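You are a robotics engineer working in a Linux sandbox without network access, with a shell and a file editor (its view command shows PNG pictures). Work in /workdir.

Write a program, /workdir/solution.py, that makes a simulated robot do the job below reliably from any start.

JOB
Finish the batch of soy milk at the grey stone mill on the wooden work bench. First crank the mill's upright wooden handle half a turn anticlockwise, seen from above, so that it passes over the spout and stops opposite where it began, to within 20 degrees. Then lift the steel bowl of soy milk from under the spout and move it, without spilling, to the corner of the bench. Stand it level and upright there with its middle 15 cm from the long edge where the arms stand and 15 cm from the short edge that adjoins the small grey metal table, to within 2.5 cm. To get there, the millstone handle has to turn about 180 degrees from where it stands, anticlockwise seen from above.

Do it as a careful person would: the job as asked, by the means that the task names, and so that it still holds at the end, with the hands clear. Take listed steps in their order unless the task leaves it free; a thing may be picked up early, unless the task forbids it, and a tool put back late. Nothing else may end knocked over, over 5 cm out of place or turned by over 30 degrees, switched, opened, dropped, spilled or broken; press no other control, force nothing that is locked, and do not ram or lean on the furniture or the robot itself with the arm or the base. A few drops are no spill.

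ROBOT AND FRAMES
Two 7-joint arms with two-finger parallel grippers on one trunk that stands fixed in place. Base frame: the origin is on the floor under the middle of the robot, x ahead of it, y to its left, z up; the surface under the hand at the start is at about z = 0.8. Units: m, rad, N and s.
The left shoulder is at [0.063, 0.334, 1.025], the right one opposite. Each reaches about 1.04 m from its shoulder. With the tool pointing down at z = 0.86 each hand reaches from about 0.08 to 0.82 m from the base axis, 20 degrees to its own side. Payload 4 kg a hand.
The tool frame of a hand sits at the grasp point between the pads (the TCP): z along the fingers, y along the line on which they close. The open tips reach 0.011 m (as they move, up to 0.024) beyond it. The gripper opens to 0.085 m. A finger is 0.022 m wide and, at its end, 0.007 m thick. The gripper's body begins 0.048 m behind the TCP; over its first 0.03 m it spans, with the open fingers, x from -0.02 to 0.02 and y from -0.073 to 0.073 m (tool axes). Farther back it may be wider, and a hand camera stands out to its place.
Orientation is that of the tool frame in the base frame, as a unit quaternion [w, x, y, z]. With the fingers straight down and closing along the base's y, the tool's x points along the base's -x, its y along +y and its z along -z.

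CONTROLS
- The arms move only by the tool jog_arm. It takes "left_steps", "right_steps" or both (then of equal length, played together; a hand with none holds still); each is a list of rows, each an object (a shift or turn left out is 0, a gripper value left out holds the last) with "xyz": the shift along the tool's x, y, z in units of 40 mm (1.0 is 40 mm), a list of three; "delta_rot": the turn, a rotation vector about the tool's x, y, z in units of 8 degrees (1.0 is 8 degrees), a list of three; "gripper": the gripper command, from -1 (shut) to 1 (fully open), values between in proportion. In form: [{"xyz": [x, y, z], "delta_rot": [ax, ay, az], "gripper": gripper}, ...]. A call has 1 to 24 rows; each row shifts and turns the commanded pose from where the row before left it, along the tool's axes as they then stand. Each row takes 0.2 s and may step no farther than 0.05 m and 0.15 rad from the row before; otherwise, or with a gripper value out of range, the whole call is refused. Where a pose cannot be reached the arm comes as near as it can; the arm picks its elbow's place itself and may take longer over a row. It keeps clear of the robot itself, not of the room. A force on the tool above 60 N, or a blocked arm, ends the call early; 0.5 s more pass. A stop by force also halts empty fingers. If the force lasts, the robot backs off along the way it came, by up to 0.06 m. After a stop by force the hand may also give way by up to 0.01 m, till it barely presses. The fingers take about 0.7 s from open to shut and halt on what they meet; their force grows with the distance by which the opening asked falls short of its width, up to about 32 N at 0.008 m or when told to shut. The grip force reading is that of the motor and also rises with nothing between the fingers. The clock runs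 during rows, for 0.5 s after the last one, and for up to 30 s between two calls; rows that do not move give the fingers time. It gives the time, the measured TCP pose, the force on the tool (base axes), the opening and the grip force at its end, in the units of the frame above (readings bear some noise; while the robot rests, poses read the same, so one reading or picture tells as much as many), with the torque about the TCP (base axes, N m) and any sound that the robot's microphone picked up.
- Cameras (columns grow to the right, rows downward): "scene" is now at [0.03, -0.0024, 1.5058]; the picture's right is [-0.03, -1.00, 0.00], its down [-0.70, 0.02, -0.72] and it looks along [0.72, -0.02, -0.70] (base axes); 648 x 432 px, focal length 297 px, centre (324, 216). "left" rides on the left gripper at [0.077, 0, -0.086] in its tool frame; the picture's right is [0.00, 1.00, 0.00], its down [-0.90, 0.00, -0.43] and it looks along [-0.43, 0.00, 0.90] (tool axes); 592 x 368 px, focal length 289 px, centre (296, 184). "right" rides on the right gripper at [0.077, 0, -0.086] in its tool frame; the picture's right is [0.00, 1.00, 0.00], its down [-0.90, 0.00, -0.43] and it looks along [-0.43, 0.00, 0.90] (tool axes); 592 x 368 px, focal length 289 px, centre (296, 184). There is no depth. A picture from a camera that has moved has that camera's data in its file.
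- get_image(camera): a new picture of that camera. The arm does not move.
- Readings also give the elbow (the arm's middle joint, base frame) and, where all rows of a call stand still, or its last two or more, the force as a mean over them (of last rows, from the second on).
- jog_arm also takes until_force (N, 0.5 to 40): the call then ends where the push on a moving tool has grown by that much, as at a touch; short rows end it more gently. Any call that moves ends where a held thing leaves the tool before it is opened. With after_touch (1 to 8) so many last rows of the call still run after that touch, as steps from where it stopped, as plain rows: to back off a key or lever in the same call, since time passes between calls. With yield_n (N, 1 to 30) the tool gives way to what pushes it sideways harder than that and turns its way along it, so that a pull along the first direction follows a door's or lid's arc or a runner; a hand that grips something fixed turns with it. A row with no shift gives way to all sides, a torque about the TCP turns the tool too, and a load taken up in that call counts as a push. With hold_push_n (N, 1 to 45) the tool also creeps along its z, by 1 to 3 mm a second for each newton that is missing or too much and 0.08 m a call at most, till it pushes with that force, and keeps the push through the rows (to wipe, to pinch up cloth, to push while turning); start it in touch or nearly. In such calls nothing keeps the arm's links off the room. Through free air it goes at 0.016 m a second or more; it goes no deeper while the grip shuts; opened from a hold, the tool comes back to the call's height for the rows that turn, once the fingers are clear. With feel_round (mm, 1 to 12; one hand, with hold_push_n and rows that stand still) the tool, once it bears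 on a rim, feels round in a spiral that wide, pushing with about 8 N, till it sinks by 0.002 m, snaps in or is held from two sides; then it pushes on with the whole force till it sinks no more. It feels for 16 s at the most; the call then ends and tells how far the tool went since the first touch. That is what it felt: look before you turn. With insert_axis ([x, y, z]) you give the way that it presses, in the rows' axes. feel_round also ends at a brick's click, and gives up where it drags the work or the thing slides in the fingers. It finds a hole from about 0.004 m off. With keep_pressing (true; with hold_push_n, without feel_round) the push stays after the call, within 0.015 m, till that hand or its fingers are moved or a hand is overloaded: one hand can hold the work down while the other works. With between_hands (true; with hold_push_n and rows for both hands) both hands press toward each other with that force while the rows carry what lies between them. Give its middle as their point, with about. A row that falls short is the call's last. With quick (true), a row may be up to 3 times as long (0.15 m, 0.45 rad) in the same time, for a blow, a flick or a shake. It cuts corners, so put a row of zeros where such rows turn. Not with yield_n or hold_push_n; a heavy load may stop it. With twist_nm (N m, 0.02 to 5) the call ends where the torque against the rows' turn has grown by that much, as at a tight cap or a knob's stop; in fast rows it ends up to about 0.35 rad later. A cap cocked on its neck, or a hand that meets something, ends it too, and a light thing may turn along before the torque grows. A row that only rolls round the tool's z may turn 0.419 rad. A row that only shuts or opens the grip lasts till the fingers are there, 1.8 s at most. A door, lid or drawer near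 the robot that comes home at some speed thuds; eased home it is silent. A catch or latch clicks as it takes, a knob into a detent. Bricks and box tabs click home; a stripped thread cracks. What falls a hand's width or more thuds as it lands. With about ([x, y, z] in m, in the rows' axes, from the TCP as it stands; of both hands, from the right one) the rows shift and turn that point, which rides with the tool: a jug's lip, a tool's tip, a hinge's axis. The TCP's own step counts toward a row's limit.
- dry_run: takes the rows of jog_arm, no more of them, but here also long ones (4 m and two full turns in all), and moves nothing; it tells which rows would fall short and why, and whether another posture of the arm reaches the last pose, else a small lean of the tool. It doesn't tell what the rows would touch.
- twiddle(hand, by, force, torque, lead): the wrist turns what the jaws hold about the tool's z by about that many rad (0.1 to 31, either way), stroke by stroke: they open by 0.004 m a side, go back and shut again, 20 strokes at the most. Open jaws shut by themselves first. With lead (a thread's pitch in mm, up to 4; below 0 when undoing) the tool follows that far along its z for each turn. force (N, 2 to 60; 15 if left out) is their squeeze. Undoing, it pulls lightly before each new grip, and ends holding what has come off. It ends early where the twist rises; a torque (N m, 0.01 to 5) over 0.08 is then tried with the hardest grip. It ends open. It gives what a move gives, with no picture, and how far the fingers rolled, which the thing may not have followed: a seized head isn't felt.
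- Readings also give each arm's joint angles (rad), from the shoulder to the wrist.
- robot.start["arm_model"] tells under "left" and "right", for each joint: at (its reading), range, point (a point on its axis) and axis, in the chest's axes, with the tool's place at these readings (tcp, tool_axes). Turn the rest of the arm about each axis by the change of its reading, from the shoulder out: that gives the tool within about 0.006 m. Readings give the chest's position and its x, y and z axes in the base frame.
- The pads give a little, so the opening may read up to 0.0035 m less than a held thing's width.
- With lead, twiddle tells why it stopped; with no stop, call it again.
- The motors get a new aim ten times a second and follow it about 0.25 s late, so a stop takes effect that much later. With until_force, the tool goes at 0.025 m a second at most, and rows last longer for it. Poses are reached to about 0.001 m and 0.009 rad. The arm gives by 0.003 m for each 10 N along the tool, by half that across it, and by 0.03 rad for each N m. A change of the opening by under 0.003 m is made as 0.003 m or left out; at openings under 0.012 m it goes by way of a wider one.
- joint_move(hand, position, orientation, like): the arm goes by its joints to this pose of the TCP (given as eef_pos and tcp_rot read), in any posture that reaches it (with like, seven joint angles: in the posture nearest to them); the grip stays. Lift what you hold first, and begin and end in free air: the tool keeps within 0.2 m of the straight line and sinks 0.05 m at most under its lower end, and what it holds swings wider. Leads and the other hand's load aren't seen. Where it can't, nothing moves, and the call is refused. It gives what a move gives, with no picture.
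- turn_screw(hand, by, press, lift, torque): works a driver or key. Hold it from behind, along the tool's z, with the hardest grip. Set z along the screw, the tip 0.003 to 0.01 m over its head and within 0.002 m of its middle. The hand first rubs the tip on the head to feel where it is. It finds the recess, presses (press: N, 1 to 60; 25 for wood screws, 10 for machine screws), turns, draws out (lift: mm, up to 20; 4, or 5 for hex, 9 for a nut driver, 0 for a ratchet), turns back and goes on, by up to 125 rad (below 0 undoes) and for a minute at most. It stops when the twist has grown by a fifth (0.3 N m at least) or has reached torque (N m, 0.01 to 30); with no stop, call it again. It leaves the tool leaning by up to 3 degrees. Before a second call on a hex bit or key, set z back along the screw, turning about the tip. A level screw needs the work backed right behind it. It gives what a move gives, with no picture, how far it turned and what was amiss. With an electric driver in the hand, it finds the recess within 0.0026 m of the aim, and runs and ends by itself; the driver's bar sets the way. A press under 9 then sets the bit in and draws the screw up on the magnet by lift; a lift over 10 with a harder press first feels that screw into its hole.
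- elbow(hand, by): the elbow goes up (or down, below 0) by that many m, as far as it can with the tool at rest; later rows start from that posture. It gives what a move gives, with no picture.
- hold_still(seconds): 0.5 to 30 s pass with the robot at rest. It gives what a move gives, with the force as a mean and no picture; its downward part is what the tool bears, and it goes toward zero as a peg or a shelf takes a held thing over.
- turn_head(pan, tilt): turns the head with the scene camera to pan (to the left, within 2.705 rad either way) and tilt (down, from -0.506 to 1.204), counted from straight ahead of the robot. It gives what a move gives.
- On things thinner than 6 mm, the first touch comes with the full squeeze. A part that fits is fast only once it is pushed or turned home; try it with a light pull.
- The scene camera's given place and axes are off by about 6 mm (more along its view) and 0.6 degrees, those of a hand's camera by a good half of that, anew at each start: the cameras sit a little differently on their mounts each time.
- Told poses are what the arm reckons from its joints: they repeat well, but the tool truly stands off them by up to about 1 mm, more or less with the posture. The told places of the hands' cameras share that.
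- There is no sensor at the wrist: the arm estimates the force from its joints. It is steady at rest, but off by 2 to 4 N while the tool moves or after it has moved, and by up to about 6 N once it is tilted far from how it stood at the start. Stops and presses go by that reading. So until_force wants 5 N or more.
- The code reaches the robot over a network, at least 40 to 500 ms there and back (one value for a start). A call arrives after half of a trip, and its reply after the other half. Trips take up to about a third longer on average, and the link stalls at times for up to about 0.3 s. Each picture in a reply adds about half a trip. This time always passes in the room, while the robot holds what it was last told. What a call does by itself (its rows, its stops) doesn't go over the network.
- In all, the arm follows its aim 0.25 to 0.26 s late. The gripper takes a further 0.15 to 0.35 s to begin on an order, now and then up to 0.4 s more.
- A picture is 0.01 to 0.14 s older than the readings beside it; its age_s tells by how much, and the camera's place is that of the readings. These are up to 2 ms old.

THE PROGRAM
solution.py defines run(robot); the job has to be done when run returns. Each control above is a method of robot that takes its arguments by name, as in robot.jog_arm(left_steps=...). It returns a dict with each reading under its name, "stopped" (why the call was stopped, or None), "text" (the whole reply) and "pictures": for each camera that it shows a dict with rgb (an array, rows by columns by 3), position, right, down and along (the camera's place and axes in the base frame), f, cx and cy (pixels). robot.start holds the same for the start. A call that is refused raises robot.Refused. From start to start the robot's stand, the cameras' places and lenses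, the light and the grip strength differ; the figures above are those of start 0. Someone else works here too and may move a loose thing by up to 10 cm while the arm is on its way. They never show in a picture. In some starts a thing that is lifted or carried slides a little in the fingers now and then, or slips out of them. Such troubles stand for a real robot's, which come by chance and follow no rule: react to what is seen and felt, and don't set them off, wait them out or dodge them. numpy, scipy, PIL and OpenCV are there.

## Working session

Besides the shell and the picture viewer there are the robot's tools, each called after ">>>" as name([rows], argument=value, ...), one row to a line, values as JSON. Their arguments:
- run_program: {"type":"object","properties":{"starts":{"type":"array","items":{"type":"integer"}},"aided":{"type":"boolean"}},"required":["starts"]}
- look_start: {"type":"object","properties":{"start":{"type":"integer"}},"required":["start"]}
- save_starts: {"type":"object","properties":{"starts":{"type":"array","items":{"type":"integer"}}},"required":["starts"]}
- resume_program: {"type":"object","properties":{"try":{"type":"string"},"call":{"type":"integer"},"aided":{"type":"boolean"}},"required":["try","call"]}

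Start 0 reads:
time: 0.0
left_eef_pos: [0.3651, 0.0892, 1.2356]
left_tcp_rot: [0.001, -0.001, 1.0, 0.0]
left_ft_force: [0.0, 0.0, 0.0]
left_wrist_torque: [0.0, 0.0, 0.0]
left_width: 0.0853
left_grip_force: 0.1
left_joint angles: [0.585, 0.23, -0.12, 0.984, 0.03, 1.927, 2.449]
left_elbow: [0.142, 0.282, 1.435]
right_eef_pos: [0.3237, -0.1917, 1.2347]
right_tcp_rot: [0.0, 0.0, 1.0, 0.0]
right_ft_force: [0.0, 0.0, 0.0]
right_wrist_torque: [0.0, 0.0, 0.0]
right_width: 0.0853
right_grip_force: 0.0
right_joint angles: [0.6, -0.005, 0.12, 1.255, 0.0, 1.89, 2.662]
right_elbow: [0.062, -0.3349, 1.4459]
chest position: [0.0, -0.0, 1.0247]
chest axes: [[1.0, 0.0, 0.0], [0.0, 1.0, 0.0], [0.0, 0.0, 1.0]]
head pan, tilt: [-0.028, 0.773]
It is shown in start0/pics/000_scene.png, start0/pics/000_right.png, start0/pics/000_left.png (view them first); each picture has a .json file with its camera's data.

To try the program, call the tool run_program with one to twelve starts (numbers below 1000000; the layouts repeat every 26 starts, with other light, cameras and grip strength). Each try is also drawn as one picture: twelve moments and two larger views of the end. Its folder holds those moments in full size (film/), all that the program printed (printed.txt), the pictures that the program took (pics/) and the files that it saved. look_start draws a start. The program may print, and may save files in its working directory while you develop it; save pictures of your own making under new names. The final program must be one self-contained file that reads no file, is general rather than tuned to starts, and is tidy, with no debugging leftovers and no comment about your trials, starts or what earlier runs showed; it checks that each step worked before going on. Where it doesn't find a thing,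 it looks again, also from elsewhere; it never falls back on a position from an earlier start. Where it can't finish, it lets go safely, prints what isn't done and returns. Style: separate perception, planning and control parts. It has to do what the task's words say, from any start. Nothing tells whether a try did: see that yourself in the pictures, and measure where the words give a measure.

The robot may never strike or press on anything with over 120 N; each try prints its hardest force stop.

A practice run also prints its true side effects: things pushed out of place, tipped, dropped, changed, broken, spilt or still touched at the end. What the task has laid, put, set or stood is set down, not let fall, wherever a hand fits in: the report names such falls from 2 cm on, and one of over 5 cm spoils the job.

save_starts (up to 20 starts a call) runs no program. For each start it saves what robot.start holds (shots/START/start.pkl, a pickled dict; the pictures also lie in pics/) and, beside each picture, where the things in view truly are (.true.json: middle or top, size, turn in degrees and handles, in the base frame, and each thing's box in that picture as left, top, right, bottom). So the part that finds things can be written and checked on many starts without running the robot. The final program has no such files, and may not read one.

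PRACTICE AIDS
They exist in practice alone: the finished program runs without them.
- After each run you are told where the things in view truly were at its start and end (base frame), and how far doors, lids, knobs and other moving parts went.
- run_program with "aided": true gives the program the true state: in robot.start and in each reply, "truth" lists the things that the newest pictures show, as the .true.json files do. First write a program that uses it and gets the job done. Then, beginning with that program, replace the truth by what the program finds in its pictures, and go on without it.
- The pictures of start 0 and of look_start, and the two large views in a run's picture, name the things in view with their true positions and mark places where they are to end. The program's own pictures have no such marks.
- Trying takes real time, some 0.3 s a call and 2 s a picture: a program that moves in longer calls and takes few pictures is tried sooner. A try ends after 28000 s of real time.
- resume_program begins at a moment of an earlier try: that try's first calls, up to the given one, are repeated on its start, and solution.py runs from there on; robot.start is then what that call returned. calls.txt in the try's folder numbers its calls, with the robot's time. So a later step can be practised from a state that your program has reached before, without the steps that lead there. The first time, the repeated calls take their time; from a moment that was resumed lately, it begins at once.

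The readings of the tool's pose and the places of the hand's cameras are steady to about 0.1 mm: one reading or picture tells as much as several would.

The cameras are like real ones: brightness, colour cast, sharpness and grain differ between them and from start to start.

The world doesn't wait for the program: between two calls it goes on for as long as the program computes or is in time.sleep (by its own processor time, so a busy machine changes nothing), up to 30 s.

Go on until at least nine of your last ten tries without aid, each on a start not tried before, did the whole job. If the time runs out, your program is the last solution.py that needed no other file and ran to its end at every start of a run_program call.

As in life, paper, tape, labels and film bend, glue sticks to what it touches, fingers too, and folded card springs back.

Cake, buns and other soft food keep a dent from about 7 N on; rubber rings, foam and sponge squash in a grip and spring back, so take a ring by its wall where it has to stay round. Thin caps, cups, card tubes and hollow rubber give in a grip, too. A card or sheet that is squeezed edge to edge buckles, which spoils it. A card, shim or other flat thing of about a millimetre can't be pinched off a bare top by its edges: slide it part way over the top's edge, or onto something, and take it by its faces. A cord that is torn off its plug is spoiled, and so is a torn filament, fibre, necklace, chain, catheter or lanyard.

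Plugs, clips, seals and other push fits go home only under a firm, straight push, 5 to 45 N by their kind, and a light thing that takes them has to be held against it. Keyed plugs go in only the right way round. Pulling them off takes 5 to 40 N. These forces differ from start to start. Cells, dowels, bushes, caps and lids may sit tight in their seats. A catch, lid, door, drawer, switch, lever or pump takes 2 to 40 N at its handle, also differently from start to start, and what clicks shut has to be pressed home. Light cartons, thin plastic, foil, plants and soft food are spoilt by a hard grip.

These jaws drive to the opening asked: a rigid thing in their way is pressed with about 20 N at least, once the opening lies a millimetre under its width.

```bash
cd /workdir; ls -laR . | head -50; cat start0/pics/*.json; nproc; python3 -c "import cv2, scipy, numpy, sys; print(cv2.__version__, scipy.__version__, numpy.__version__, sys.version)"
```

```text
.:
total 16
drwxr-xr-x  4 agent agent 4096 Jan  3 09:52 .
drwxr-xr-x 22 root  root  4096 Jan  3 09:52 ..
drwxr-xr-x  2 agent agent 4096 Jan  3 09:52 pics
drwxr-xr-x  3 agent agent 4096 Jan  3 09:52 start0

./pics:
total 8
drwxr-xr-x 2 agent agent 4096 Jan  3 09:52 .
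drwxr-xr-x 4 agent agent 4096 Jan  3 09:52 ..

./start0:
total 12
drwxr-xr-x 3 agent agent 4096 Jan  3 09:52 .
drwxr-xr-x 4 agent agent 4096 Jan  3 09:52 ..
drwxr-xr-x 2 agent agent 4096 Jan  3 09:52 pics

./start0/pics:
total 1108
drwxr-xr-x 2 agent agent   4096 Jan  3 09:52 .
drwxr-xr-x 3 agent agent   4096 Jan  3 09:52 ..
-rw-r--r-- 1 agent agent    195 Jan  1  1970 000_left.json
-rw-r--r-- 1 agent agent 301631 Jan  1  1970 000_left.png
-rw-r--r-- 1 agent agent    197 Jan  1  1970 000_right.json
-rw-r--r-- 1 agent agent 331207 Jan  1  1970 000_right.png
-rw-r--r-- 1 agent agent    197 Jan  1  1970 000_scene.json
-rw-r--r-- 1 agent agent 476970 Jan  1  1970 000_scene.png
{"position": [0.2886, 0.0878, 1.3232], "right": [-0.0027, 1.0, -0.0009], "down": [0.9018, 0.0028, 0.4323], "along": [0.4323, 0.0004, -0.9018], "f": 288.8, "cx": 296.0, "cy": 184.0, "age_s": 0.04}{"position": [0.2465, -0.191, 1.3198], "right": [-0.0008, 1.0, -0.0012], "down": [0.9027, 0.0012, 0.4303], "along": [0.4303, -0.0007, -0.9027], "f": 288.8, "cx": 296.0, "cy": 184.0, "age_s": 0.048}{"position": [0.03, -0.0024, 1.5058], "right": [-0.0288, -0.9996, 0.0], "down": [-0.6978, 0.0201, -0.716], "along": [0.7157, -0.0206, -0.6981], "f": 297.4, "cx": 324.0, "cy": 216.0, "age_s": 0.022}2
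4.12.0 1.16.1 2.3.5 3.13.15 (main, Aug  5 2026, 12:25:43) [GCC 15.3.0]
```

View /workdir/start0/pics/000_scene.png

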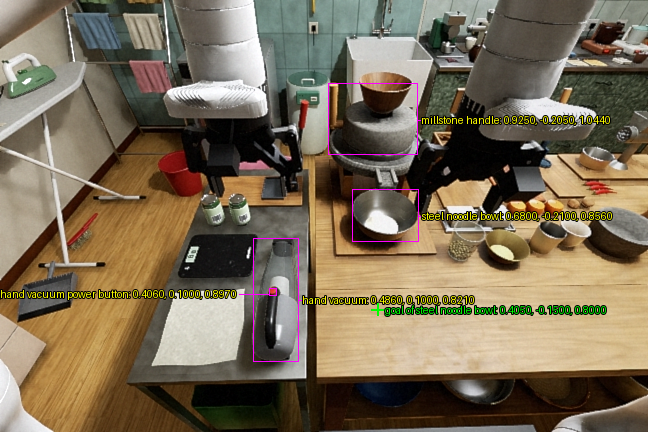

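View /workdir/start0/pics/000_right.png

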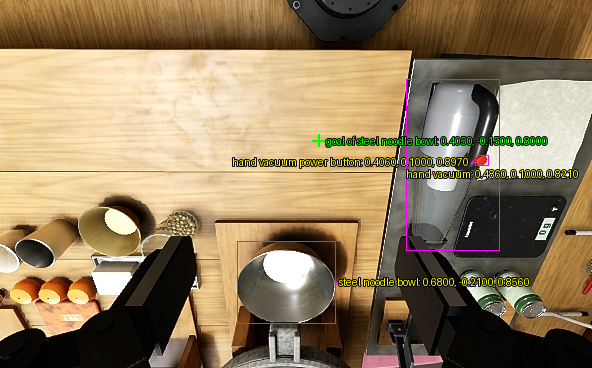

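View /workdir/start0/pics/000_left.png

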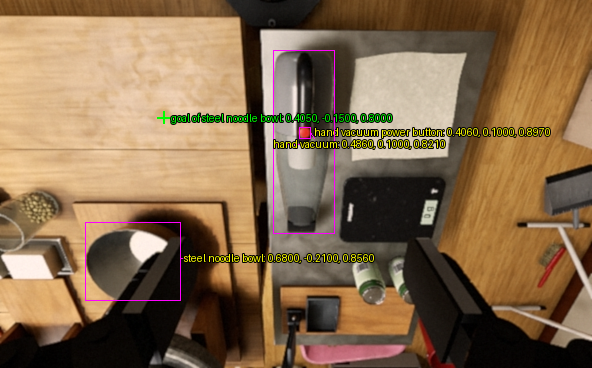

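>>> save_starts(starts=[0,1,2,3,4,5,6,7,8,9,10,11,12])

```text
shots/0: start.pkl, pics/000_scene.true.json, pics/000_right.true.json, pics/000_left.true.json
shots/1: start.pkl, pics/000_scene.true.json, pics/000_right.true.json, pics/000_left.true.json
shots/2: start.pkl, pics/000_scene.true.json, pics/000_right.true.json, pics/000_left.true.json
shots/3: start.pkl, pics/000_scene.true.json, pics/000_right.true.json, pics/000_left.true.json
shots/4: start.pkl, pics/000_scene.true.json, pics/000_right.true.json, pics/000_left.true.json
shots/5: start.pkl, pics/000_scene.true.json, pics/000_right.true.json, pics/000_left.true.json
shots/6: start.pkl, pics/000_scene.true.json, pics/000_right.true.json, pics/000_left.true.json
shots/7: start.pkl, pics/000_scene.true.json, pics/000_right.true.json, pics/000_left.true.json
shots/8: start.pkl, pics/000_scene.true.json, pics/000_right.true.json, pics/000_left.true.json
shots/9: start.pkl, pics/000_scene.true.json, pics/000_right.true.json, pics/000_left.true.json
shots/10: start.pkl, pics/000_scene.true.json, pics/000_right.true.json, pics/000_left.true.json
shots/11: start.pkl, pics/000_scene.true.json, pics/000_right.true.json, pics/000_left.true.json
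shots/12: start.pkl, pics/000_scene.true.json, pics/000_right.true.json, pics/000_left.true.json
```

```bash
cd /workdir; ls -R shots/0; for s in 0 1; do cat shots/$s/pics/000_scene.true.json; echo; done; python3 -c "
import pickle
d=pickle.load(open('shots/0/start.pkl','rb'))
for k,v in d.items():
    if k=='pictures':
        for c,p in v.items(): print(c,{a:(b.shape if a=='rgb' else b) for a,b in p.items()})
    else: print(k,repr(v))
"
```

```text
shots/0:
pics
start.pkl

shots/0/pics:
000_left.json
000_left.png
000_left.true.json
000_right.json
000_right.png
000_right.true.json
000_scene.json
000_scene.png
000_scene.true.json
{"time_s": 0.0, "things": [{"name": "millstone handle", "centre": [0.925, -0.205, 1.044], "handles": [[0.925, -0.058, 1.125]], "moves": "turns", "axis": [0.0, 0.0, 1.0], "pivot": [0.925, -0.21, 1.005], "now": 180.0, "shut_open": [0.0, 360.0], "box": [328, 83, 417, 154]}, {"name": "steel noodle bowl", "centre": [0.68, -0.21, 0.856], "size": [0.196, 0.186, 0.079], "yaw": 90.0, "tilt": 0, "foot_top_z": [0.816, 0.895], "box": [352, 189, 418, 241]}, {"name": "hand vacuum power button", "centre": [0.406, 0.1, 0.897], "handles": [[0.406, 0.1, 0.899]], "moves": "slides", "axis": [-0.02, 0.0, -1.0], "now": -0.0, "shut_open": [0.0, 0.002], "box": [269, 288, 276, 295]}, {"name": "hand vacuum", "centre": [0.486, 0.1, 0.821], "size": [0.381, 0.104, 0.154], "yaw": -180.0, "tilt": 1, "foot_top_z": [0.741, 0.901], "handles": [[0.362, 0.1, 0.883]], "box": [253, 238, 298, 361]}]}
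{"time_s": 0.0, "things": [{"name": "millstone handle", "centre": [0.925, -0.305, 1.044], "handles": [[0.925, -0.158, 1.125]], "moves": "turns", "axis": [0.0, 0.0, 1.0], "pivot": [0.925, -0.31, 1.005], "now": 180.0, "shut_open": [0.0, 360.0], "box": [227, 133, 305, 181]}, {"name": "steel noodle bowl", "centre": [0.68, -0.31, 0.856], "size": [0.196, 0.186, 0.079], "yaw": 90.0, "tilt": 0, "foot_top_z": [0.816, 0.895], "box": [276, 205, 328, 245]}, {"name": "hand vacuum power button", "centre": [0.406, 0.0, 0.897], "handles": [[0.406, 0.0, 0.899]], "moves": "slides", "axis": [-0.02, 0.0, -1.0], "now": -0.0, "shut_open": [0.0, 0.002], "box": [233, 315, 240, 322]}, {"name": "hand vacuum", "centre": [0.486, 0.0, 0.821], "size": [0.381, 0.104, 0.154], "yaw": -180.0, "tilt": 1, "foot_top_z": [0.741, 0.901], "handles": [[0.362, 0.0, 0.883]], "box": [217, 269, 270, 383]}]}
stopped None
text 'time: 0.0\nleft_eef_pos: [0.3651, 0.0892, 1.2356]\nleft_tcp_rot: [0.001, -0.001, 1.0, 0.0]\nleft_ft_force: [0.0, 0.0, 0.0]\nleft_wrist_torque: [0.0, 0.0, 0.0]\nleft_width: 0.0853\nleft_grip_force: 0.1\nleft_joint angles: [0.585, 0.23, -0.12, 0.984, 0.03, 1.927, 2.449]\nleft_elbow: [0.142, 0.282, 1.435]\nright_eef_pos: [0.3237, -0.1917, 1.2347]\nright_tcp_rot: [0.0, 0.0, 1.0, 0.0]\nright_ft_force: [0.0, 0.0, 0.0]\nright_wrist_torque: [0.0, 0.0, 0.0]\nright_width: 0.0853\nright_grip_force: 0.0\nright_joint angles: [0.6, -0.005, 0.12, 1.255, 0.0, 1.89, 2.662]\nright_elbow: [0.062, -0.3349, 1.4459]\nchest position: [0.0, -0.0, 1.0247]\nchest axes: [[1.0, 0.0, 0.0], [0.0, 1.0, 0.0], [0.0, 0.0, 1.0]]\nhead pan, tilt: [-0.028, 0.773]'
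time 0.0
left_eef_pos [0.3651, 0.0892, 1.2356]
left_tcp_rot [0.001, -0.001, 1.0, 0.0]
left_ft_force [0.0, 0.0, 0.0]
left_wrist_torque [0.0, 0.0, 0.0]
left_width 0.0853
left_grip_force 0.1
left_joint angles [0.585, 0.23, -0.12, 0.984, 0.03, 1.927, 2.449]
left_elbow [0.142, 0.282, 1.435]
right_eef_pos [0.3237, -0.1917, 1.2347]
right_tcp_rot [0.0, 0.0, 1.0, 0.0]
right_ft_force [0.0, 0.0, 0.0]
right_wrist_torque [0.0, 0.0, 0.0]
right_width 0.0853
right_grip_force 0.0
right_joint angles [0.6, -0.005, 0.12, 1.255, 0.0, 1.89, 2.662]
right_elbow [0.062, -0.3349, 1.4459]
chest position [0.0, -0.0, 1.0247]
chest axes [[1.0, 0.0, 0.0], [0.0, 1.0, 0.0], [0.0, 0.0, 1.0]]
head pan, tilt [-0.028, 0.773]
scene {'position': array([ 0.03  , -0.0024,  1.5058]), 'right': array([-0.0288, -0.9996,  0.    ]), 'down': array([-0.6978,  0.0201, -0.716 ]), 'along': array([ 0.7157, -0.0206, -0.6981]), 'f': 297.4, 'cx': 324.0, 'cy': 216.0, 'age_s': 0.022, 'rgb': (432, 648, 3)}
right {'position': array([ 0.2465, -0.191 ,  1.3198]), 'right': array([-8.0e-04,  1.0e+00, -1.2e-03]), 'down': array([0.9027, 0.0012, 0.4303]), 'along': array([ 4.303e-01, -7.000e-04, -9.027e-01]), 'f': 288.8, 'cx': 296.0, 'cy': 184.0, 'age_s': 0.048, 'rgb': (368, 592, 3)}
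left {'position': array([0.2886, 0.0878, 1.3232]), 'right': array([-2.7e-03,  1.0e+00, -9.0e-04]), 'down': array([0.9018, 0.0028, 0.4323]), 'along': array([ 4.323e-01,  4.000e-04, -9.018e-01]), 'f': 288.8, 'cx': 296.0, 'cy': 184.0, 'age_s': 0.04, 'rgb': (368, 592, 3)}
arm_model {'left': {'at': [0.58486, 0.22969, -0.12025, 0.98454, 0.03037, 1.92719, 2.448], 'range': [[-3.05433, 3.05433], [-2.19911, 2.19911], [-3.05433, 3.05433], [0.03491, 2.53073], [-3.05433, 3.05433], [-2.04204, 2.04204], [-3.05433, 3.05433]], 'point': [[0.06, 0.33, -0.1284], [0.063, 0.3345, 0.0], [0.1064, 0.3133, 0.2049], [0.1423, 0.282, 0.4099], [0.2885, 0.1526, 0.4831], [0.3648, 0.0892, 0.5202], [0.365, 0.0891, 0.3527]], 'axis': [[0.0, 0.0, -1.0], [0.552, 0.8338, 0.0], [0.1899, -0.1257, 0.9737], [0.6455, 0.7633, -0.0273], [0.7213, -0.5975, 0.3503], [0.6376, 0.7704, 0.001], [0.0018, -0.0002, -1.0]], 'slides': [False, False, False, False, False, False, False], 'tcp': [0.3653, 0.089, 0.2107], 'tool_axes': [[-1.0, -0.0022, -0.0018], [-0.0022, 1.0, -0.0002], [0.0018, -0.0002, -1.0]]}, 'right': {'at': [0.60039, -0.00436, 0.12113, 1.25559, 0.00052, 1.89106, 2.6625], 'range': [[-3.05433, 3.05433], [-2.19911, 2.19911], [-3.05433, 3.05433], [0.03491, 2.53073], [-3.05433, 3.05433], [-2.04204, 2.04204], [-3.05433, 3.05433]], 'point': [[0.06, -0.33, -0.1284], [0.063, -0.3344, 0.0], [0.0659, -0.3402, 0.2104], [0.0622, -0.3351, 0.4208], [0.2348, -0.2382, 0.4863], [0.324, -0.1917, 0.5195], [0.3238, -0.1916, 0.3521]], 'axis': [[0.0, 0.0, 1.0], [-0.565, 0.8251, 0.0], [0.0036, 0.0025, -1.0], [-0.4612, 0.8873, 0.0005], [-0.8424, -0.4377, -0.3142], [-0.4611, 0.8874, 0.0], [0.0005, 0.0003, 1.0]], 'slides': [False, False, False, False, False, False, False], 'tcp': [0.3237, -0.1916, 0.21], 'tool_axes': [[-1.0, -0.0001, 0.0005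], [-0.0001, 1.0, -0.0003], [-0.0005, -0.0003, -1.0]]}}
```

>>> save_starts(starts=[13,14,15,16,17,18,19,20,21,22,23,24,25])

```text
shots/13: start.pkl, pics/000_scene.true.json, pics/000_right.true.json, pics/000_left.true.json
shots/14: start.pkl, pics/000_scene.true.json, pics/000_right.true.json, pics/000_left.true.json
shots/15: start.pkl, pics/000_scene.true.json, pics/000_right.true.json, pics/000_left.true.json
shots/16: start.pkl, pics/000_scene.true.json, pics/000_right.true.json, pics/000_left.true.json
shots/17: start.pkl, pics/000_scene.true.json, pics/000_right.true.json, pics/000_left.true.json
shots/18: start.pkl, pics/000_scene.true.json, pics/000_right.true.json, pics/000_left.true.json
shots/19: start.pkl, pics/000_scene.true.json, pics/000_right.true.json, pics/000_left.true.json
shots/20: start.pkl, pics/000_scene.true.json, pics/000_right.true.json, pics/000_left.true.json
shots/21: start.pkl, pics/000_scene.true.json, pics/000_right.true.json, pics/000_left.true.json
shots/22: start.pkl, pics/000_scene.true.json, pics/000_right.true.json, pics/000_left.true.json
shots/23: start.pkl, pics/000_scene.true.json, pics/000_right.true.json, pics/000_left.true.json
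shots/24: start.pkl, pics/000_scene.true.json, pics/000_right.true.json, pics/000_left.true.json
shots/25: start.pkl, pics/000_scene.true.json, pics/000_right.true.json, pics/000_left.true.json
```

```bash
cd /workdir; python3 -c "
import pickle, json, numpy as np
from PIL import Image, ImageDraw
ims=[]
for s in range(26):
    d=pickle.load(open(f'shots/{s}/start.pkl','rb'))
    T={}
    for c in ['scene','left','right']:
        for t in json.load(open(f'shots/{s}/pics/000_{c}.true.json'))['things']: T[t['name']]=t
    m=T.get('millstone handle',{}); b=T.get('steel noodle bowl',{})
    print(s,m.get('pivot'),m.get('handles'),m.get('now'),b.get('centre'),b.get('size'),b.get('yaw'),b.get('foot_top_z'),T.get('hand vacuum',{}).get('centre'),T.get('hand vacuum',{}).get('yaw'),d['left_eef_pos'],d['right_eef_pos'],d['head pan, tilt'],d['pictures']['scene']['f'],d['pictures']['right']['f'],d['chest position'], [k for k in T if k not in ('millstone handle','steel noodle bowl','hand vacuum','hand vacuum power button')])
    im=Image.fromarray(d['pictures']['scene']['rgb']); ImageDraw.Draw(im).text((5,5),str(s),fill=(255,255,0)); ims.append(im)
for k in range(3):
    M=Image.new('RGB',(648*3,432*3))
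    for i,im in enumerate(ims[k*9:k*9+9]): M.paste(im,((i%3)*648,(i//3)*432))
    M.save(f'/tmp/m{k}.png')
"
```

```text
0 [0.925, -0.21, 1.005] [[0.925, -0.058, 1.125]] 180.0 [0.68, -0.21, 0.856] [0.196, 0.186, 0.079] 90.0 [0.816, 0.895] [0.486, 0.1, 0.821] -180.0 [0.3651, 0.0892, 1.2356] [0.3237, -0.1917, 1.2347] [-0.028, 0.773] 297.4 288.8 [0.0, -0.0, 1.0247] []
1 [0.925, -0.31, 1.005] [[0.925, -0.158, 1.125]] 180.0 [0.68, -0.31, 0.856] [0.196, 0.186, 0.079] 90.0 [0.816, 0.895] [0.486, 0.0, 0.821] -180.0 [0.3741, 0.039, 1.235] [0.3474, -0.3014, 1.2341] [-0.485, 0.71] 246.4 288.8 [-0.0001, 0.0, 1.0247] []
2 [0.925, -0.26, 1.005] [[0.925, -0.108, 1.125]] 180.0 [0.68, -0.26, 0.856] [0.196, 0.186, 0.079] 90.0 [0.816, 0.895] [0.486, 0.05, 0.821] -180.0 [0.3674, 0.0812, 1.2349] [0.3226, -0.1937, 1.2349] [-0.489, 0.744] 244.1 288.8 [-0.0, 0.0001, 1.0249] []
3 [0.925, -0.21, 1.005] [[0.925, -0.058, 1.125]] 180.0 [0.68, -0.21, 0.856] [0.196, 0.186, 0.079] 90.0 [0.816, 0.895] None None [0.3657, 0.0883, 1.2597] [0.3114, -0.2114, 1.2347] [-0.337, 0.785] 268.9 288.8 [-0.0, -0.0, 1.0248] []
4 [0.925, -0.31, 1.005] [[0.925, -0.158, 1.125]] 180.0 [0.68, -0.31, 0.856] [0.196, 0.186, 0.079] 90.0 [0.816, 0.895] None None [0.3658, 0.0866, 1.2355] [0.3005, -0.227, 1.2351] [-0.339, 0.836] 290.4 288.8 [-0.0002, -0.0002, 1.0247] []
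5 [0.925, -0.26, 1.005] [[0.925, -0.108, 1.125]] 180.0 [0.68, -0.26, 0.856] [0.196, 0.186, 0.079] 90.0 [0.816, 0.895] [0.486, 0.05, 0.821] -180.0 [0.3682, 0.0754, 1.2353] [0.3276, -0.1852, 1.2351] [-0.396, 0.763] 273.6 288.8 [-0.0, 0.0, 1.0249] []
6 [0.925, -0.21, 1.005] [[0.925, -0.058, 1.125]] 180.0 [0.68, -0.21, 0.856] [0.196, 0.186, 0.079] 90.0 [0.816, 0.895] [0.486, 0.1, 0.821] -180.0 [0.3659, 0.0877, 1.2345] [0.316, -0.2044, 1.2348] [-0.019, 0.829] 326.3 288.8 [0.0, 0.0001, 1.0249] []
7 [0.925, -0.31, 1.005] [[0.925, -0.158, 1.125]] 180.0 [0.68, -0.31, 0.856] [0.196, 0.186, 0.079] 90.0 [0.816, 0.895] [0.486, 0.0, 0.821] -180.0 [0.3731, 0.0508, 1.2352] [0.2907, -0.2397, 1.2353] [-0.485, 0.77] 307.9 288.8 [0.0001, 0.0001, 1.0248] []
8 [0.925, -0.26, 1.005] [[0.925, -0.108, 1.125]] 180.0 [0.68, -0.26, 0.856] [0.196, 0.186, 0.079] 90.0 [0.816, 0.895] [0.486, 0.05, 0.821] -180.0 [0.3581, 0.1136, 1.235] [0.3054, -0.2197, 1.2348] [-0.211, 0.836] 245.1 288.8 [0.0, 0.0002, 1.0249] []
9 [0.925, -0.21, 1.005] [[0.925, -0.058, 1.125]] 180.0 [0.68, -0.21, 0.856] [0.196, 0.186, 0.079] 90.0 [0.816, 0.895] None None [0.3569, 0.12, 1.2547] [0.3364, -0.1685, 1.2353] [-0.255, 0.775] 297.3 288.8 [-0.0, -0.0, 1.0248] []
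10 [0.925, -0.31, 1.005] [[0.925, -0.158, 1.125]] 180.0 [0.68, -0.31, 0.856] [0.196, 0.186, 0.079] 90.0 [0.816, 0.895] [0.486, 0.0, 0.821] -180.0 [0.3694, 0.0701, 1.235] [0.3211, -0.1961, 1.2348] [-0.293, 0.763] 297.7 288.8 [-0.0, 0.0, 1.0247] []
11 [0.925, -0.26, 1.005] [[0.925, -0.108, 1.125]] 180.0 [0.68, -0.26, 0.856] [0.196, 0.186, 0.079] 90.0 [0.816, 0.895] [0.486, 0.05, 0.821] -180.0 [0.3628, 0.0993, 1.2351] [0.3037, -0.2216, 1.2347] [-0.415, 0.771] 300.5 288.8 [-0.0, -0.0, 1.0248] []
12 [0.925, -0.21, 1.005] [[0.925, -0.058, 1.125]] 180.0 [0.68, -0.21, 0.856] [0.196, 0.186, 0.079] 90.0 [0.816, 0.895] [0.486, 0.1, 0.821] -180.0 [0.3688, 0.0744, 1.2348] [0.3217, -0.1954, 1.2352] [-0.01, 0.838] 336.4 288.8 [-0.0, 0.0, 1.0248] []
13 [0.925, -0.31, 1.005] [[0.925, -0.158, 1.125]] 180.0 [0.68, -0.31, 0.856] [0.196, 0.186, 0.079] 90.0 [0.816, 0.895] [0.486, 0.0, 0.821] -180.0 [0.3708, 0.0651, 1.2347] [0.3216, -0.1945, 1.2347] [-0.178, 0.761] 310.3 288.8 [0.0001, 0.0001, 1.0249] []
14 [0.925, -0.26, 1.005] [[0.925, -0.108, 1.125]] 180.0 [0.68, -0.26, 0.856] [0.196, 0.186, 0.079] 90.0 [0.816, 0.895] None None [0.3654, 0.0882, 1.2636] [0.3109, -0.2111, 1.2594] [-0.377, 0.768] 316.5 288.8 [-0.0001, 0.0002, 1.0249] []
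15 [0.925, -0.21, 1.005] [[0.925, -0.058, 1.125]] 180.0 [0.68, -0.21, 0.856] [0.196, 0.186, 0.079] 90.0 [0.816, 0.895] [0.486, 0.1, 0.821] -180.0 [0.3682, 0.0783, 1.2352] [0.329, -0.1822, 1.2351] [-0.094, 0.838] 333.7 288.8 [-0.0002, -0.0001, 1.0247] []
16 [0.925, -0.31, 1.005] [[0.925, -0.158, 1.125]] 180.0 [0.68, -0.31, 0.856] [0.196, 0.186, 0.079] 90.0 [0.816, 0.895] [0.486, 0.0, 0.821] -180.0 [0.3733, 0.0417, 1.2353] [0.3127, -0.2092, 1.259] [-0.037, 0.798] 281.1 288.8 [-0.0001, 0.0003, 1.0247] []
17 [0.925, -0.26, 1.005] [[0.925, -0.108, 1.125]] 180.0 [0.68, -0.26, 0.856] [0.196, 0.186, 0.079] 90.0 [0.816, 0.895] [0.486, 0.05, 0.821] -180.0 [0.3687, 0.0748, 1.2351] [0.3326, -0.1753, 1.235] [-0.449, 0.754] 278.6 288.8 [0.0001, -0.0001, 1.0247] []
18 [0.925, -0.31, 1.005] [[0.925, -0.158, 1.125]] 180.0 [0.68, -0.31, 0.856] [0.196, 0.186, 0.079] 90.0 [0.816, 0.895] [0.486, 0.0, 0.821] -180.0 [0.368, 0.0776, 1.2349] [0.299, -0.2282, 1.2352] [-0.086, 0.785] 281.4 288.8 [-0.0, -0.0, 1.025] []
19 [0.925, -0.26, 1.005] [[0.925, -0.108, 1.125]] 180.0 [0.68, -0.26, 0.856] [0.196, 0.186, 0.079] 90.0 [0.816, 0.895] [0.486, 0.05, 0.821] -180.0 [0.3618, 0.1011, 1.2356] [0.2998, -0.2274, 1.2349] [-0.396, 0.778] 332.4 288.8 [0.0001, -0.0001, 1.0247] []
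20 [0.925, -0.26, 1.005] [[0.925, -0.108, 1.125]] 180.0 [0.68, -0.26, 0.856] [0.196, 0.186, 0.079] 90.0 [0.816, 0.895] [0.486, 0.05, 0.821] -180.0 [0.359, 0.1132, 1.2351] [0.3126, -0.2081, 1.2348] [-0.325, 0.768] 298.3 288.8 [-0.0, 0.0001, 1.0248] []
21 [0.925, -0.26, 1.005] [[0.925, -0.108, 1.125]] 180.0 [0.68, -0.26, 0.856] [0.196, 0.186, 0.079] 90.0 [0.816, 0.895] [0.486, 0.05, 0.821] -180.0 [0.3685, 0.0754, 1.235] [0.3324, -0.1762, 1.235] [-0.253, 0.791] 269.1 288.8 [0.0001, 0.0, 1.0249] []
22 [0.925, -0.26, 1.005] [[0.925, -0.108, 1.125]] 180.0 [0.68, -0.26, 0.856] [0.196, 0.186, 0.079] 90.0 [0.816, 0.895] [0.486, 0.05, 0.821] -180.0 [0.3684, 0.074, 1.2353] [0.3148, -0.207, 1.2352] [-0.386, 0.813] 283.5 288.8 [-0.0001, 0.0001, 1.0248] []
23 [0.925, -0.26, 1.005] [[0.925, -0.108, 1.125]] 180.0 [0.68, -0.26, 0.856] [0.196, 0.186, 0.079] 90.0 [0.816, 0.895] [0.486, 0.05, 0.821] -180.0 [0.369, 0.0697, 1.235] [0.3163, -0.203, 1.235] [-0.281, 0.787] 273.6 288.8 [0.0, 0.0, 1.0247] []
24 [0.925, -0.26, 1.005] [[0.925, -0.108, 1.125]] 180.0 [0.68, -0.26, 0.856] [0.196, 0.186, 0.079] 90.0 [0.816, 0.895] [0.486, 0.05, 0.821] -180.0 [0.3674, 0.0812, 1.2348] [0.3083, -0.2154, 1.235] [0.024, 0.883] 244.7 288.8 [-0.0, -0.0, 1.0248] []
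25 [0.925, -0.26, 1.005] [[0.925, -0.108, 1.125]] 180.0 [0.68, -0.26, 0.856] [0.196, 0.186, 0.079] 90.0 [0.816, 0.895] None None [0.3703, 0.0667, 1.2553] [0.2981, -0.2286, 1.2348] [-0.023, 0.803] 315.5 288.8 [0.0001, 0.0001, 1.0248] []
```

View /tmp/m0.png

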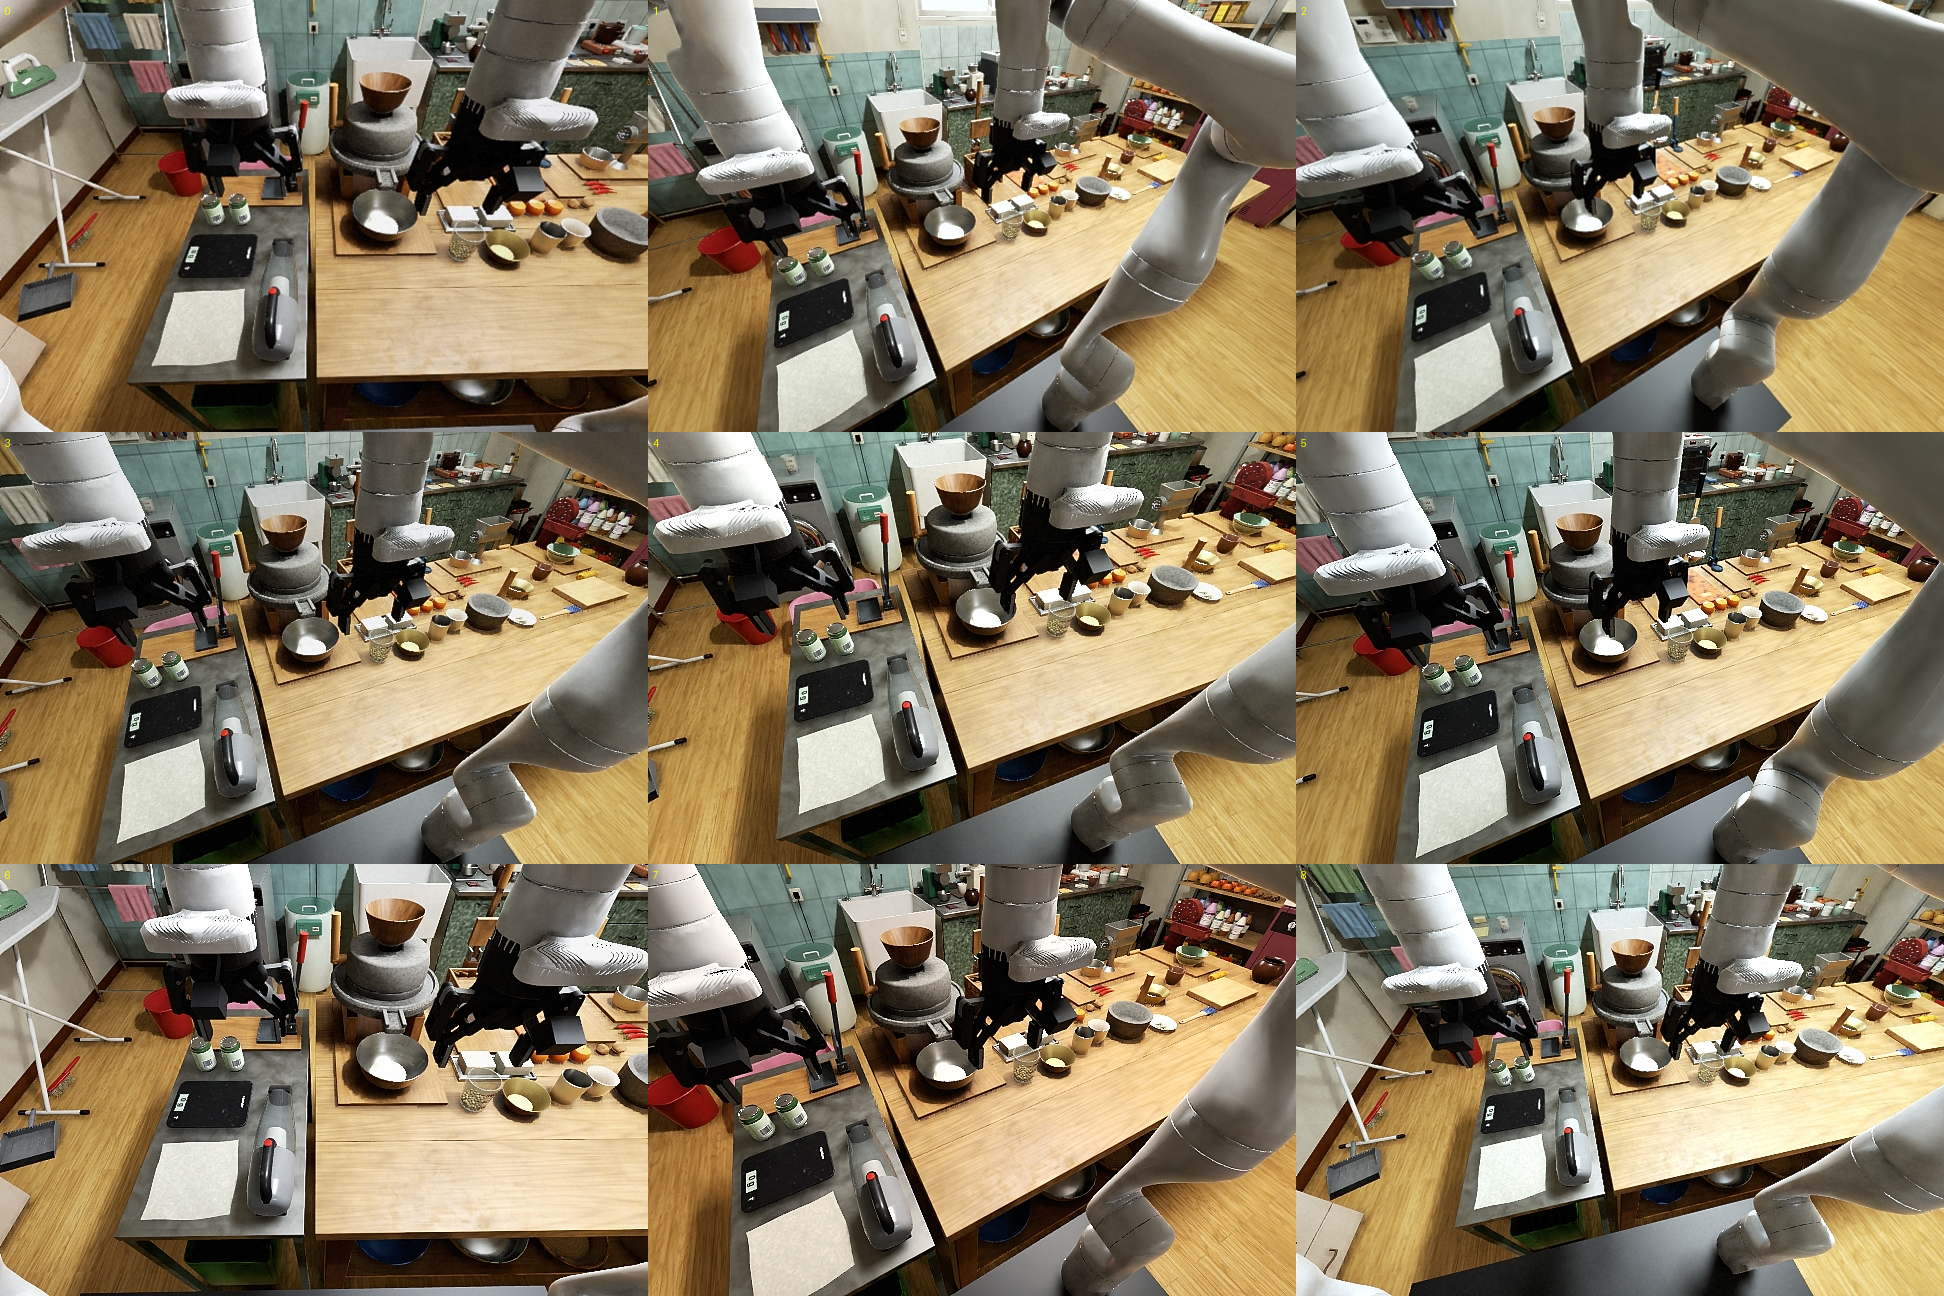

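```bash
cd /workdir; python3 -c "
import pickle
from PIL import Image
a=Image.fromarray(pickle.load(open('shots/12/start.pkl','rb'))['pictures']['scene']['rgb']).crop((290,0,490,260)).resize((800,1040),Image.LANCZOS)
b=Image.fromarray(pickle.load(open('shots/19/start.pkl','rb'))['pictures']['scene']['rgb']).crop((170,20,370,280)).resize((800,1040),Image.LANCZOS)
M=Image.new('RGB',(1600,1040)); M.paste(a,(0,0)); M.paste(b,(800,0)); M.save('/tmp/z.png')
"
```

```text
(no output)
```

View /tmp/z.png

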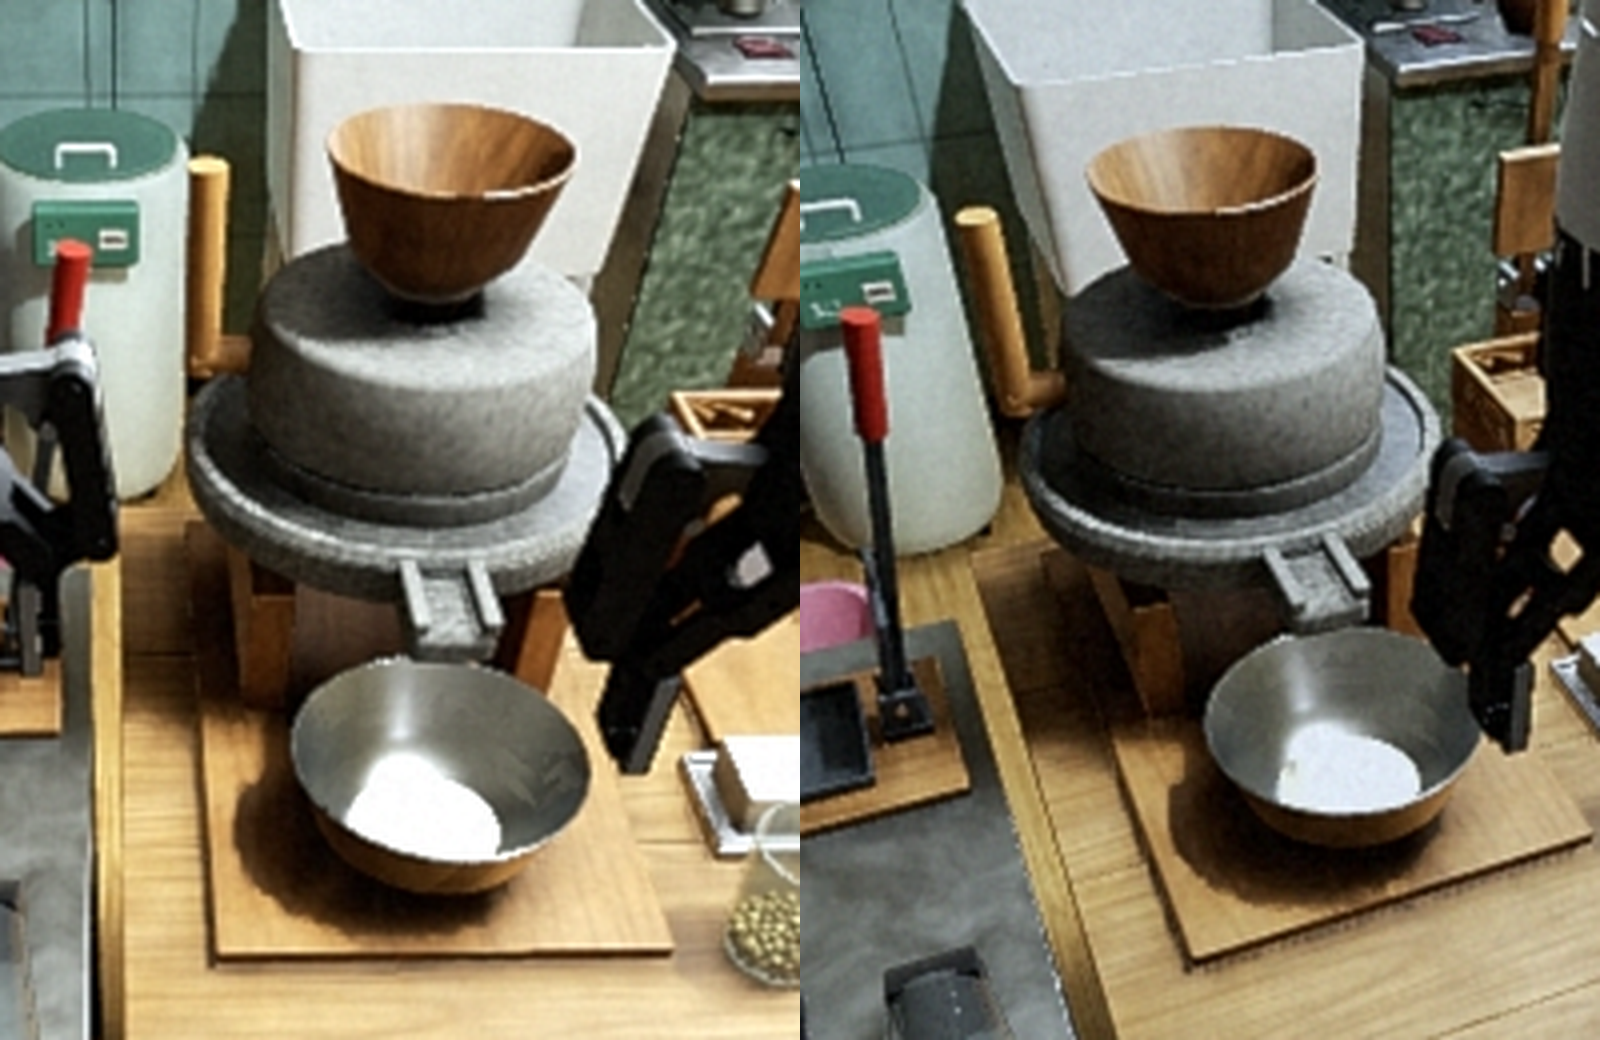

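```bash
mkdir -p /workdir/dev && cd /workdir/dev && cat > common.py <<'EOF'
import numpy as np, pickle, json, time
from scipy.spatial.transform import Rotation as Rot
def q2R(q): return Rot.from_quat([q[1],q[2],q[3],q[0]]).as_matrix()
def R2q(R):
    x,y,z,w=Rot.from_matrix(R).as_quat(); return [float(w),float(x),float(y),float(z)]
def unit(v): v=np.asarray(v,float); return v/np.linalg.norm(v)
def frame(z,x):
    z=unit(z); x=np.asarray(x,float); x=unit(x-z*(x@z)); return np.column_stack([x,np.cross(z,x),z])
def aim(yaw,pitch,cam_up=True):
    yaw,pitch=np.radians([yaw,pitch])
    z=np.array([np.cos(pitch)*np.cos(yaw),np.cos(pitch)*np.sin(yaw),-np.sin(pitch)])
    x=np.array([np.sin(pitch)*np.cos(yaw),np.sin(pitch)*np.sin(yaw),np.cos(pitch)])
    return frame(z,x if cam_up else -x)
class Arm:
    def __init__(s,robot,side,rep=None):
        s.r=robot; s.side=side; s.rep=rep or robot.start
    @property
    def p(s): return np.array(s.rep[s.side+'_eef_pos'])
    @property
    def R(s): return q2R(s.rep[s.side+'_tcp_rot'])
    @property
    def F(s): return np.array(s.rep[s.side+'_ft_force'])
    def show(s,tag=''):
        r=s.rep;k=s.side
        print(tag,'t',r['time'],'p',r[k+'_eef_pos'],'z',np.round(s.R[:,2],3),'F',r[k+'_ft_force'],'T',r[k+'_wrist_torque'],'w',r[k+'_width'],'g',r[k+'_grip_force'],'q',r[k+'_joint angles'],'stop',r['stopped'])
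    def rows(s,poses,step=0.04,turn=0.12,start=None):
        p,R=start or (s.p,s.R); out=[]
        for p1,R1 in poses:
            p1=np.asarray(p1,float); rv=Rot.from_matrix(R.T@R1).as_rotvec()
            n=max(1,int(np.ceil(max(np.linalg.norm(p1-p)/step,np.linalg.norm(rv)/turn))))
            d=(p1-p)/n
            for i in range(n):
                out.append({'xyz':(R.T@d/0.04).tolist(),'delta_rot':(rv/n/np.radians(8)).tolist()})
                R=R@Rot.from_rotvec(rv/n).as_matrix()
            p=p1
        return out
    def jog(s,rows,**kw):
        for i in range(0,len(rows),24):
            s.rep=s.r.jog_arm(**{s.side+'_steps':rows[i:i+24]},**kw)
            if s.rep['stopped']: print('STOP',s.rep['stopped']); return False
        return True
    def go(s,p,R=None,step=0.04,turn=0.12,grip=None,**kw):
        rows=s.rows([(p,s.R if R is None else R)],step,turn)
        if grip is not None: rows[0]['gripper']=grip
        return s.jog(rows,**kw)
    def grip(s,g): return s.jog([{'gripper':g}])
EOF
cat > kin.py <<'EOF'
from common import *
from scipy.optimize import least_squares
S=pickle.load(open('/workdir/shots/0/start.pkl','rb'))
def fk(side,q):
    m=S['arm_model'][side]; R=np.eye(3); t=np.zeros(3); pts=[]
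    for a,p,q0,qi in zip(m['axis'],m['point'],m['at'],q):
        p=np.array(p); pts.append(R@p+t)
        Ri=Rot.from_rotvec(unit(a)*(qi-q0)).as_matrix()
        t=R@(p-Ri@p)+t; R=R@Ri
    c=np.array(S['chest position'])
    return R@np.array(m['tcp'])+t+c, R@np.array(m['tool_axes']).T, np.array(pts)+c
def ik(side,p,R,q0):
    rg=np.array(S['arm_model'][side]['range'])
    def f(q):
        a,b,_=fk(side,q); return np.r_[a-p,0.3*Rot.from_matrix(b.T@R).as_rotvec(),0.002*(q-q0)]
    r=least_squares(f,np.clip(q0,rg[:,0]+.01,rg[:,1]-.01),bounds=(rg[:,0],rg[:,1]))
    return r.x,np.linalg.norm(r.fun[:6])
EOF
cat > ex1.py <<'EOF'
def run(robot):
    R=Arm(robot,'right'); L=Arm(robot,'left')
    L.go([0.36,0.42,1.25]); L.show('left aside'); print(L.rep['text']); print(list(L.rep['pictures']))
    R.go([0.40,-0.25,1.25],aim(90,90,False)); R.show('roll1')
    R.go([0.45,-0.25,1.25],aim(0,90,True)); R.show('roll2')
    robot.get_image(camera='right')
    R.go([0.62,-0.21,1.28],aim(0,30)); R.show('view1')
    r=robot.get_image(camera='right'); print(r['text'])
    R.go([0.70,-0.06,1.18],aim(0,10)); R.show('view2')
    robot.get_image(camera='right')
    R.go([0.70,-0.40,1.18],aim(20,10)); R.show('view3')
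    robot.get_image(camera='right')
    R.go([0.88,-0.21,1.32],aim(0,30)); R.show('view4')
    robot.get_image(camera='right')
    R.go([0.55,-0.21,1.2],aim(0,30)); R.show('back')
    R.go([0.50,-0.21,0.98],aim(0,30)); R.show('view5')
    robot.get_image(camera='right')
    robot.get_image(camera='scene')
EOF
cat common.py ex1.py > ../solution.py
python3 - <<'EOF'
from kin import *
q=np.array(S['arm_model']['right']['at']); q[6]-=np.pi
for p,R in [([0.45,-0.25,1.25],aim(0,90)),([0.62,-0.21,1.28],aim(0,30)),([0.70,-0.06,1.18],aim(0,10)),([0.70,-0.40,1.18],aim(20,10)),([0.88,-0.21,1.32],aim(0,30)),([0.50,-0.21,0.98],aim(0,30))]:
    q,e=ik('right',np.array(p),R,q); print(np.round(q,2),round(e,4))
print(np.round(aim(90,90,False),2)); print(np.round(aim(0,90,True),2))
EOF
```

```text
[ 0.32  0.27  0.2   0.89 -0.06  2.   -0.15] 0.0
[ 0.44  0.    0.06  1.6   0.6   0.61 -0.71] 0.0001
[ 0.55  0.43 -0.17  1.74  2.01  0.81 -2.23] 0.0001
[-1.29  0.9  -1.53  1.84  2.68  0.12 -1.77] 0.0001
[ 0.05  0.95 -1.81  0.36  1.99  1.27 -0.4 ] 0.0002
[-0.29  1.15 -1.76  2.52  2.01  1.98 -2.15] 0.0001
[[-0. -1.  0.]
 [-1.  0.  0.]
 [-0.  0. -1.]]
[[ 1.  0.  0.]
 [ 0. -1.  0.]
 [ 0.  0. -1.]]
```

```bash
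cd /workdir/dev && sed -i 's/aim(90,90,False)/aim(90,90,True)/' ex1.py && cat common.py ex1.py > ../solution.py
```

```text
(no output)
```

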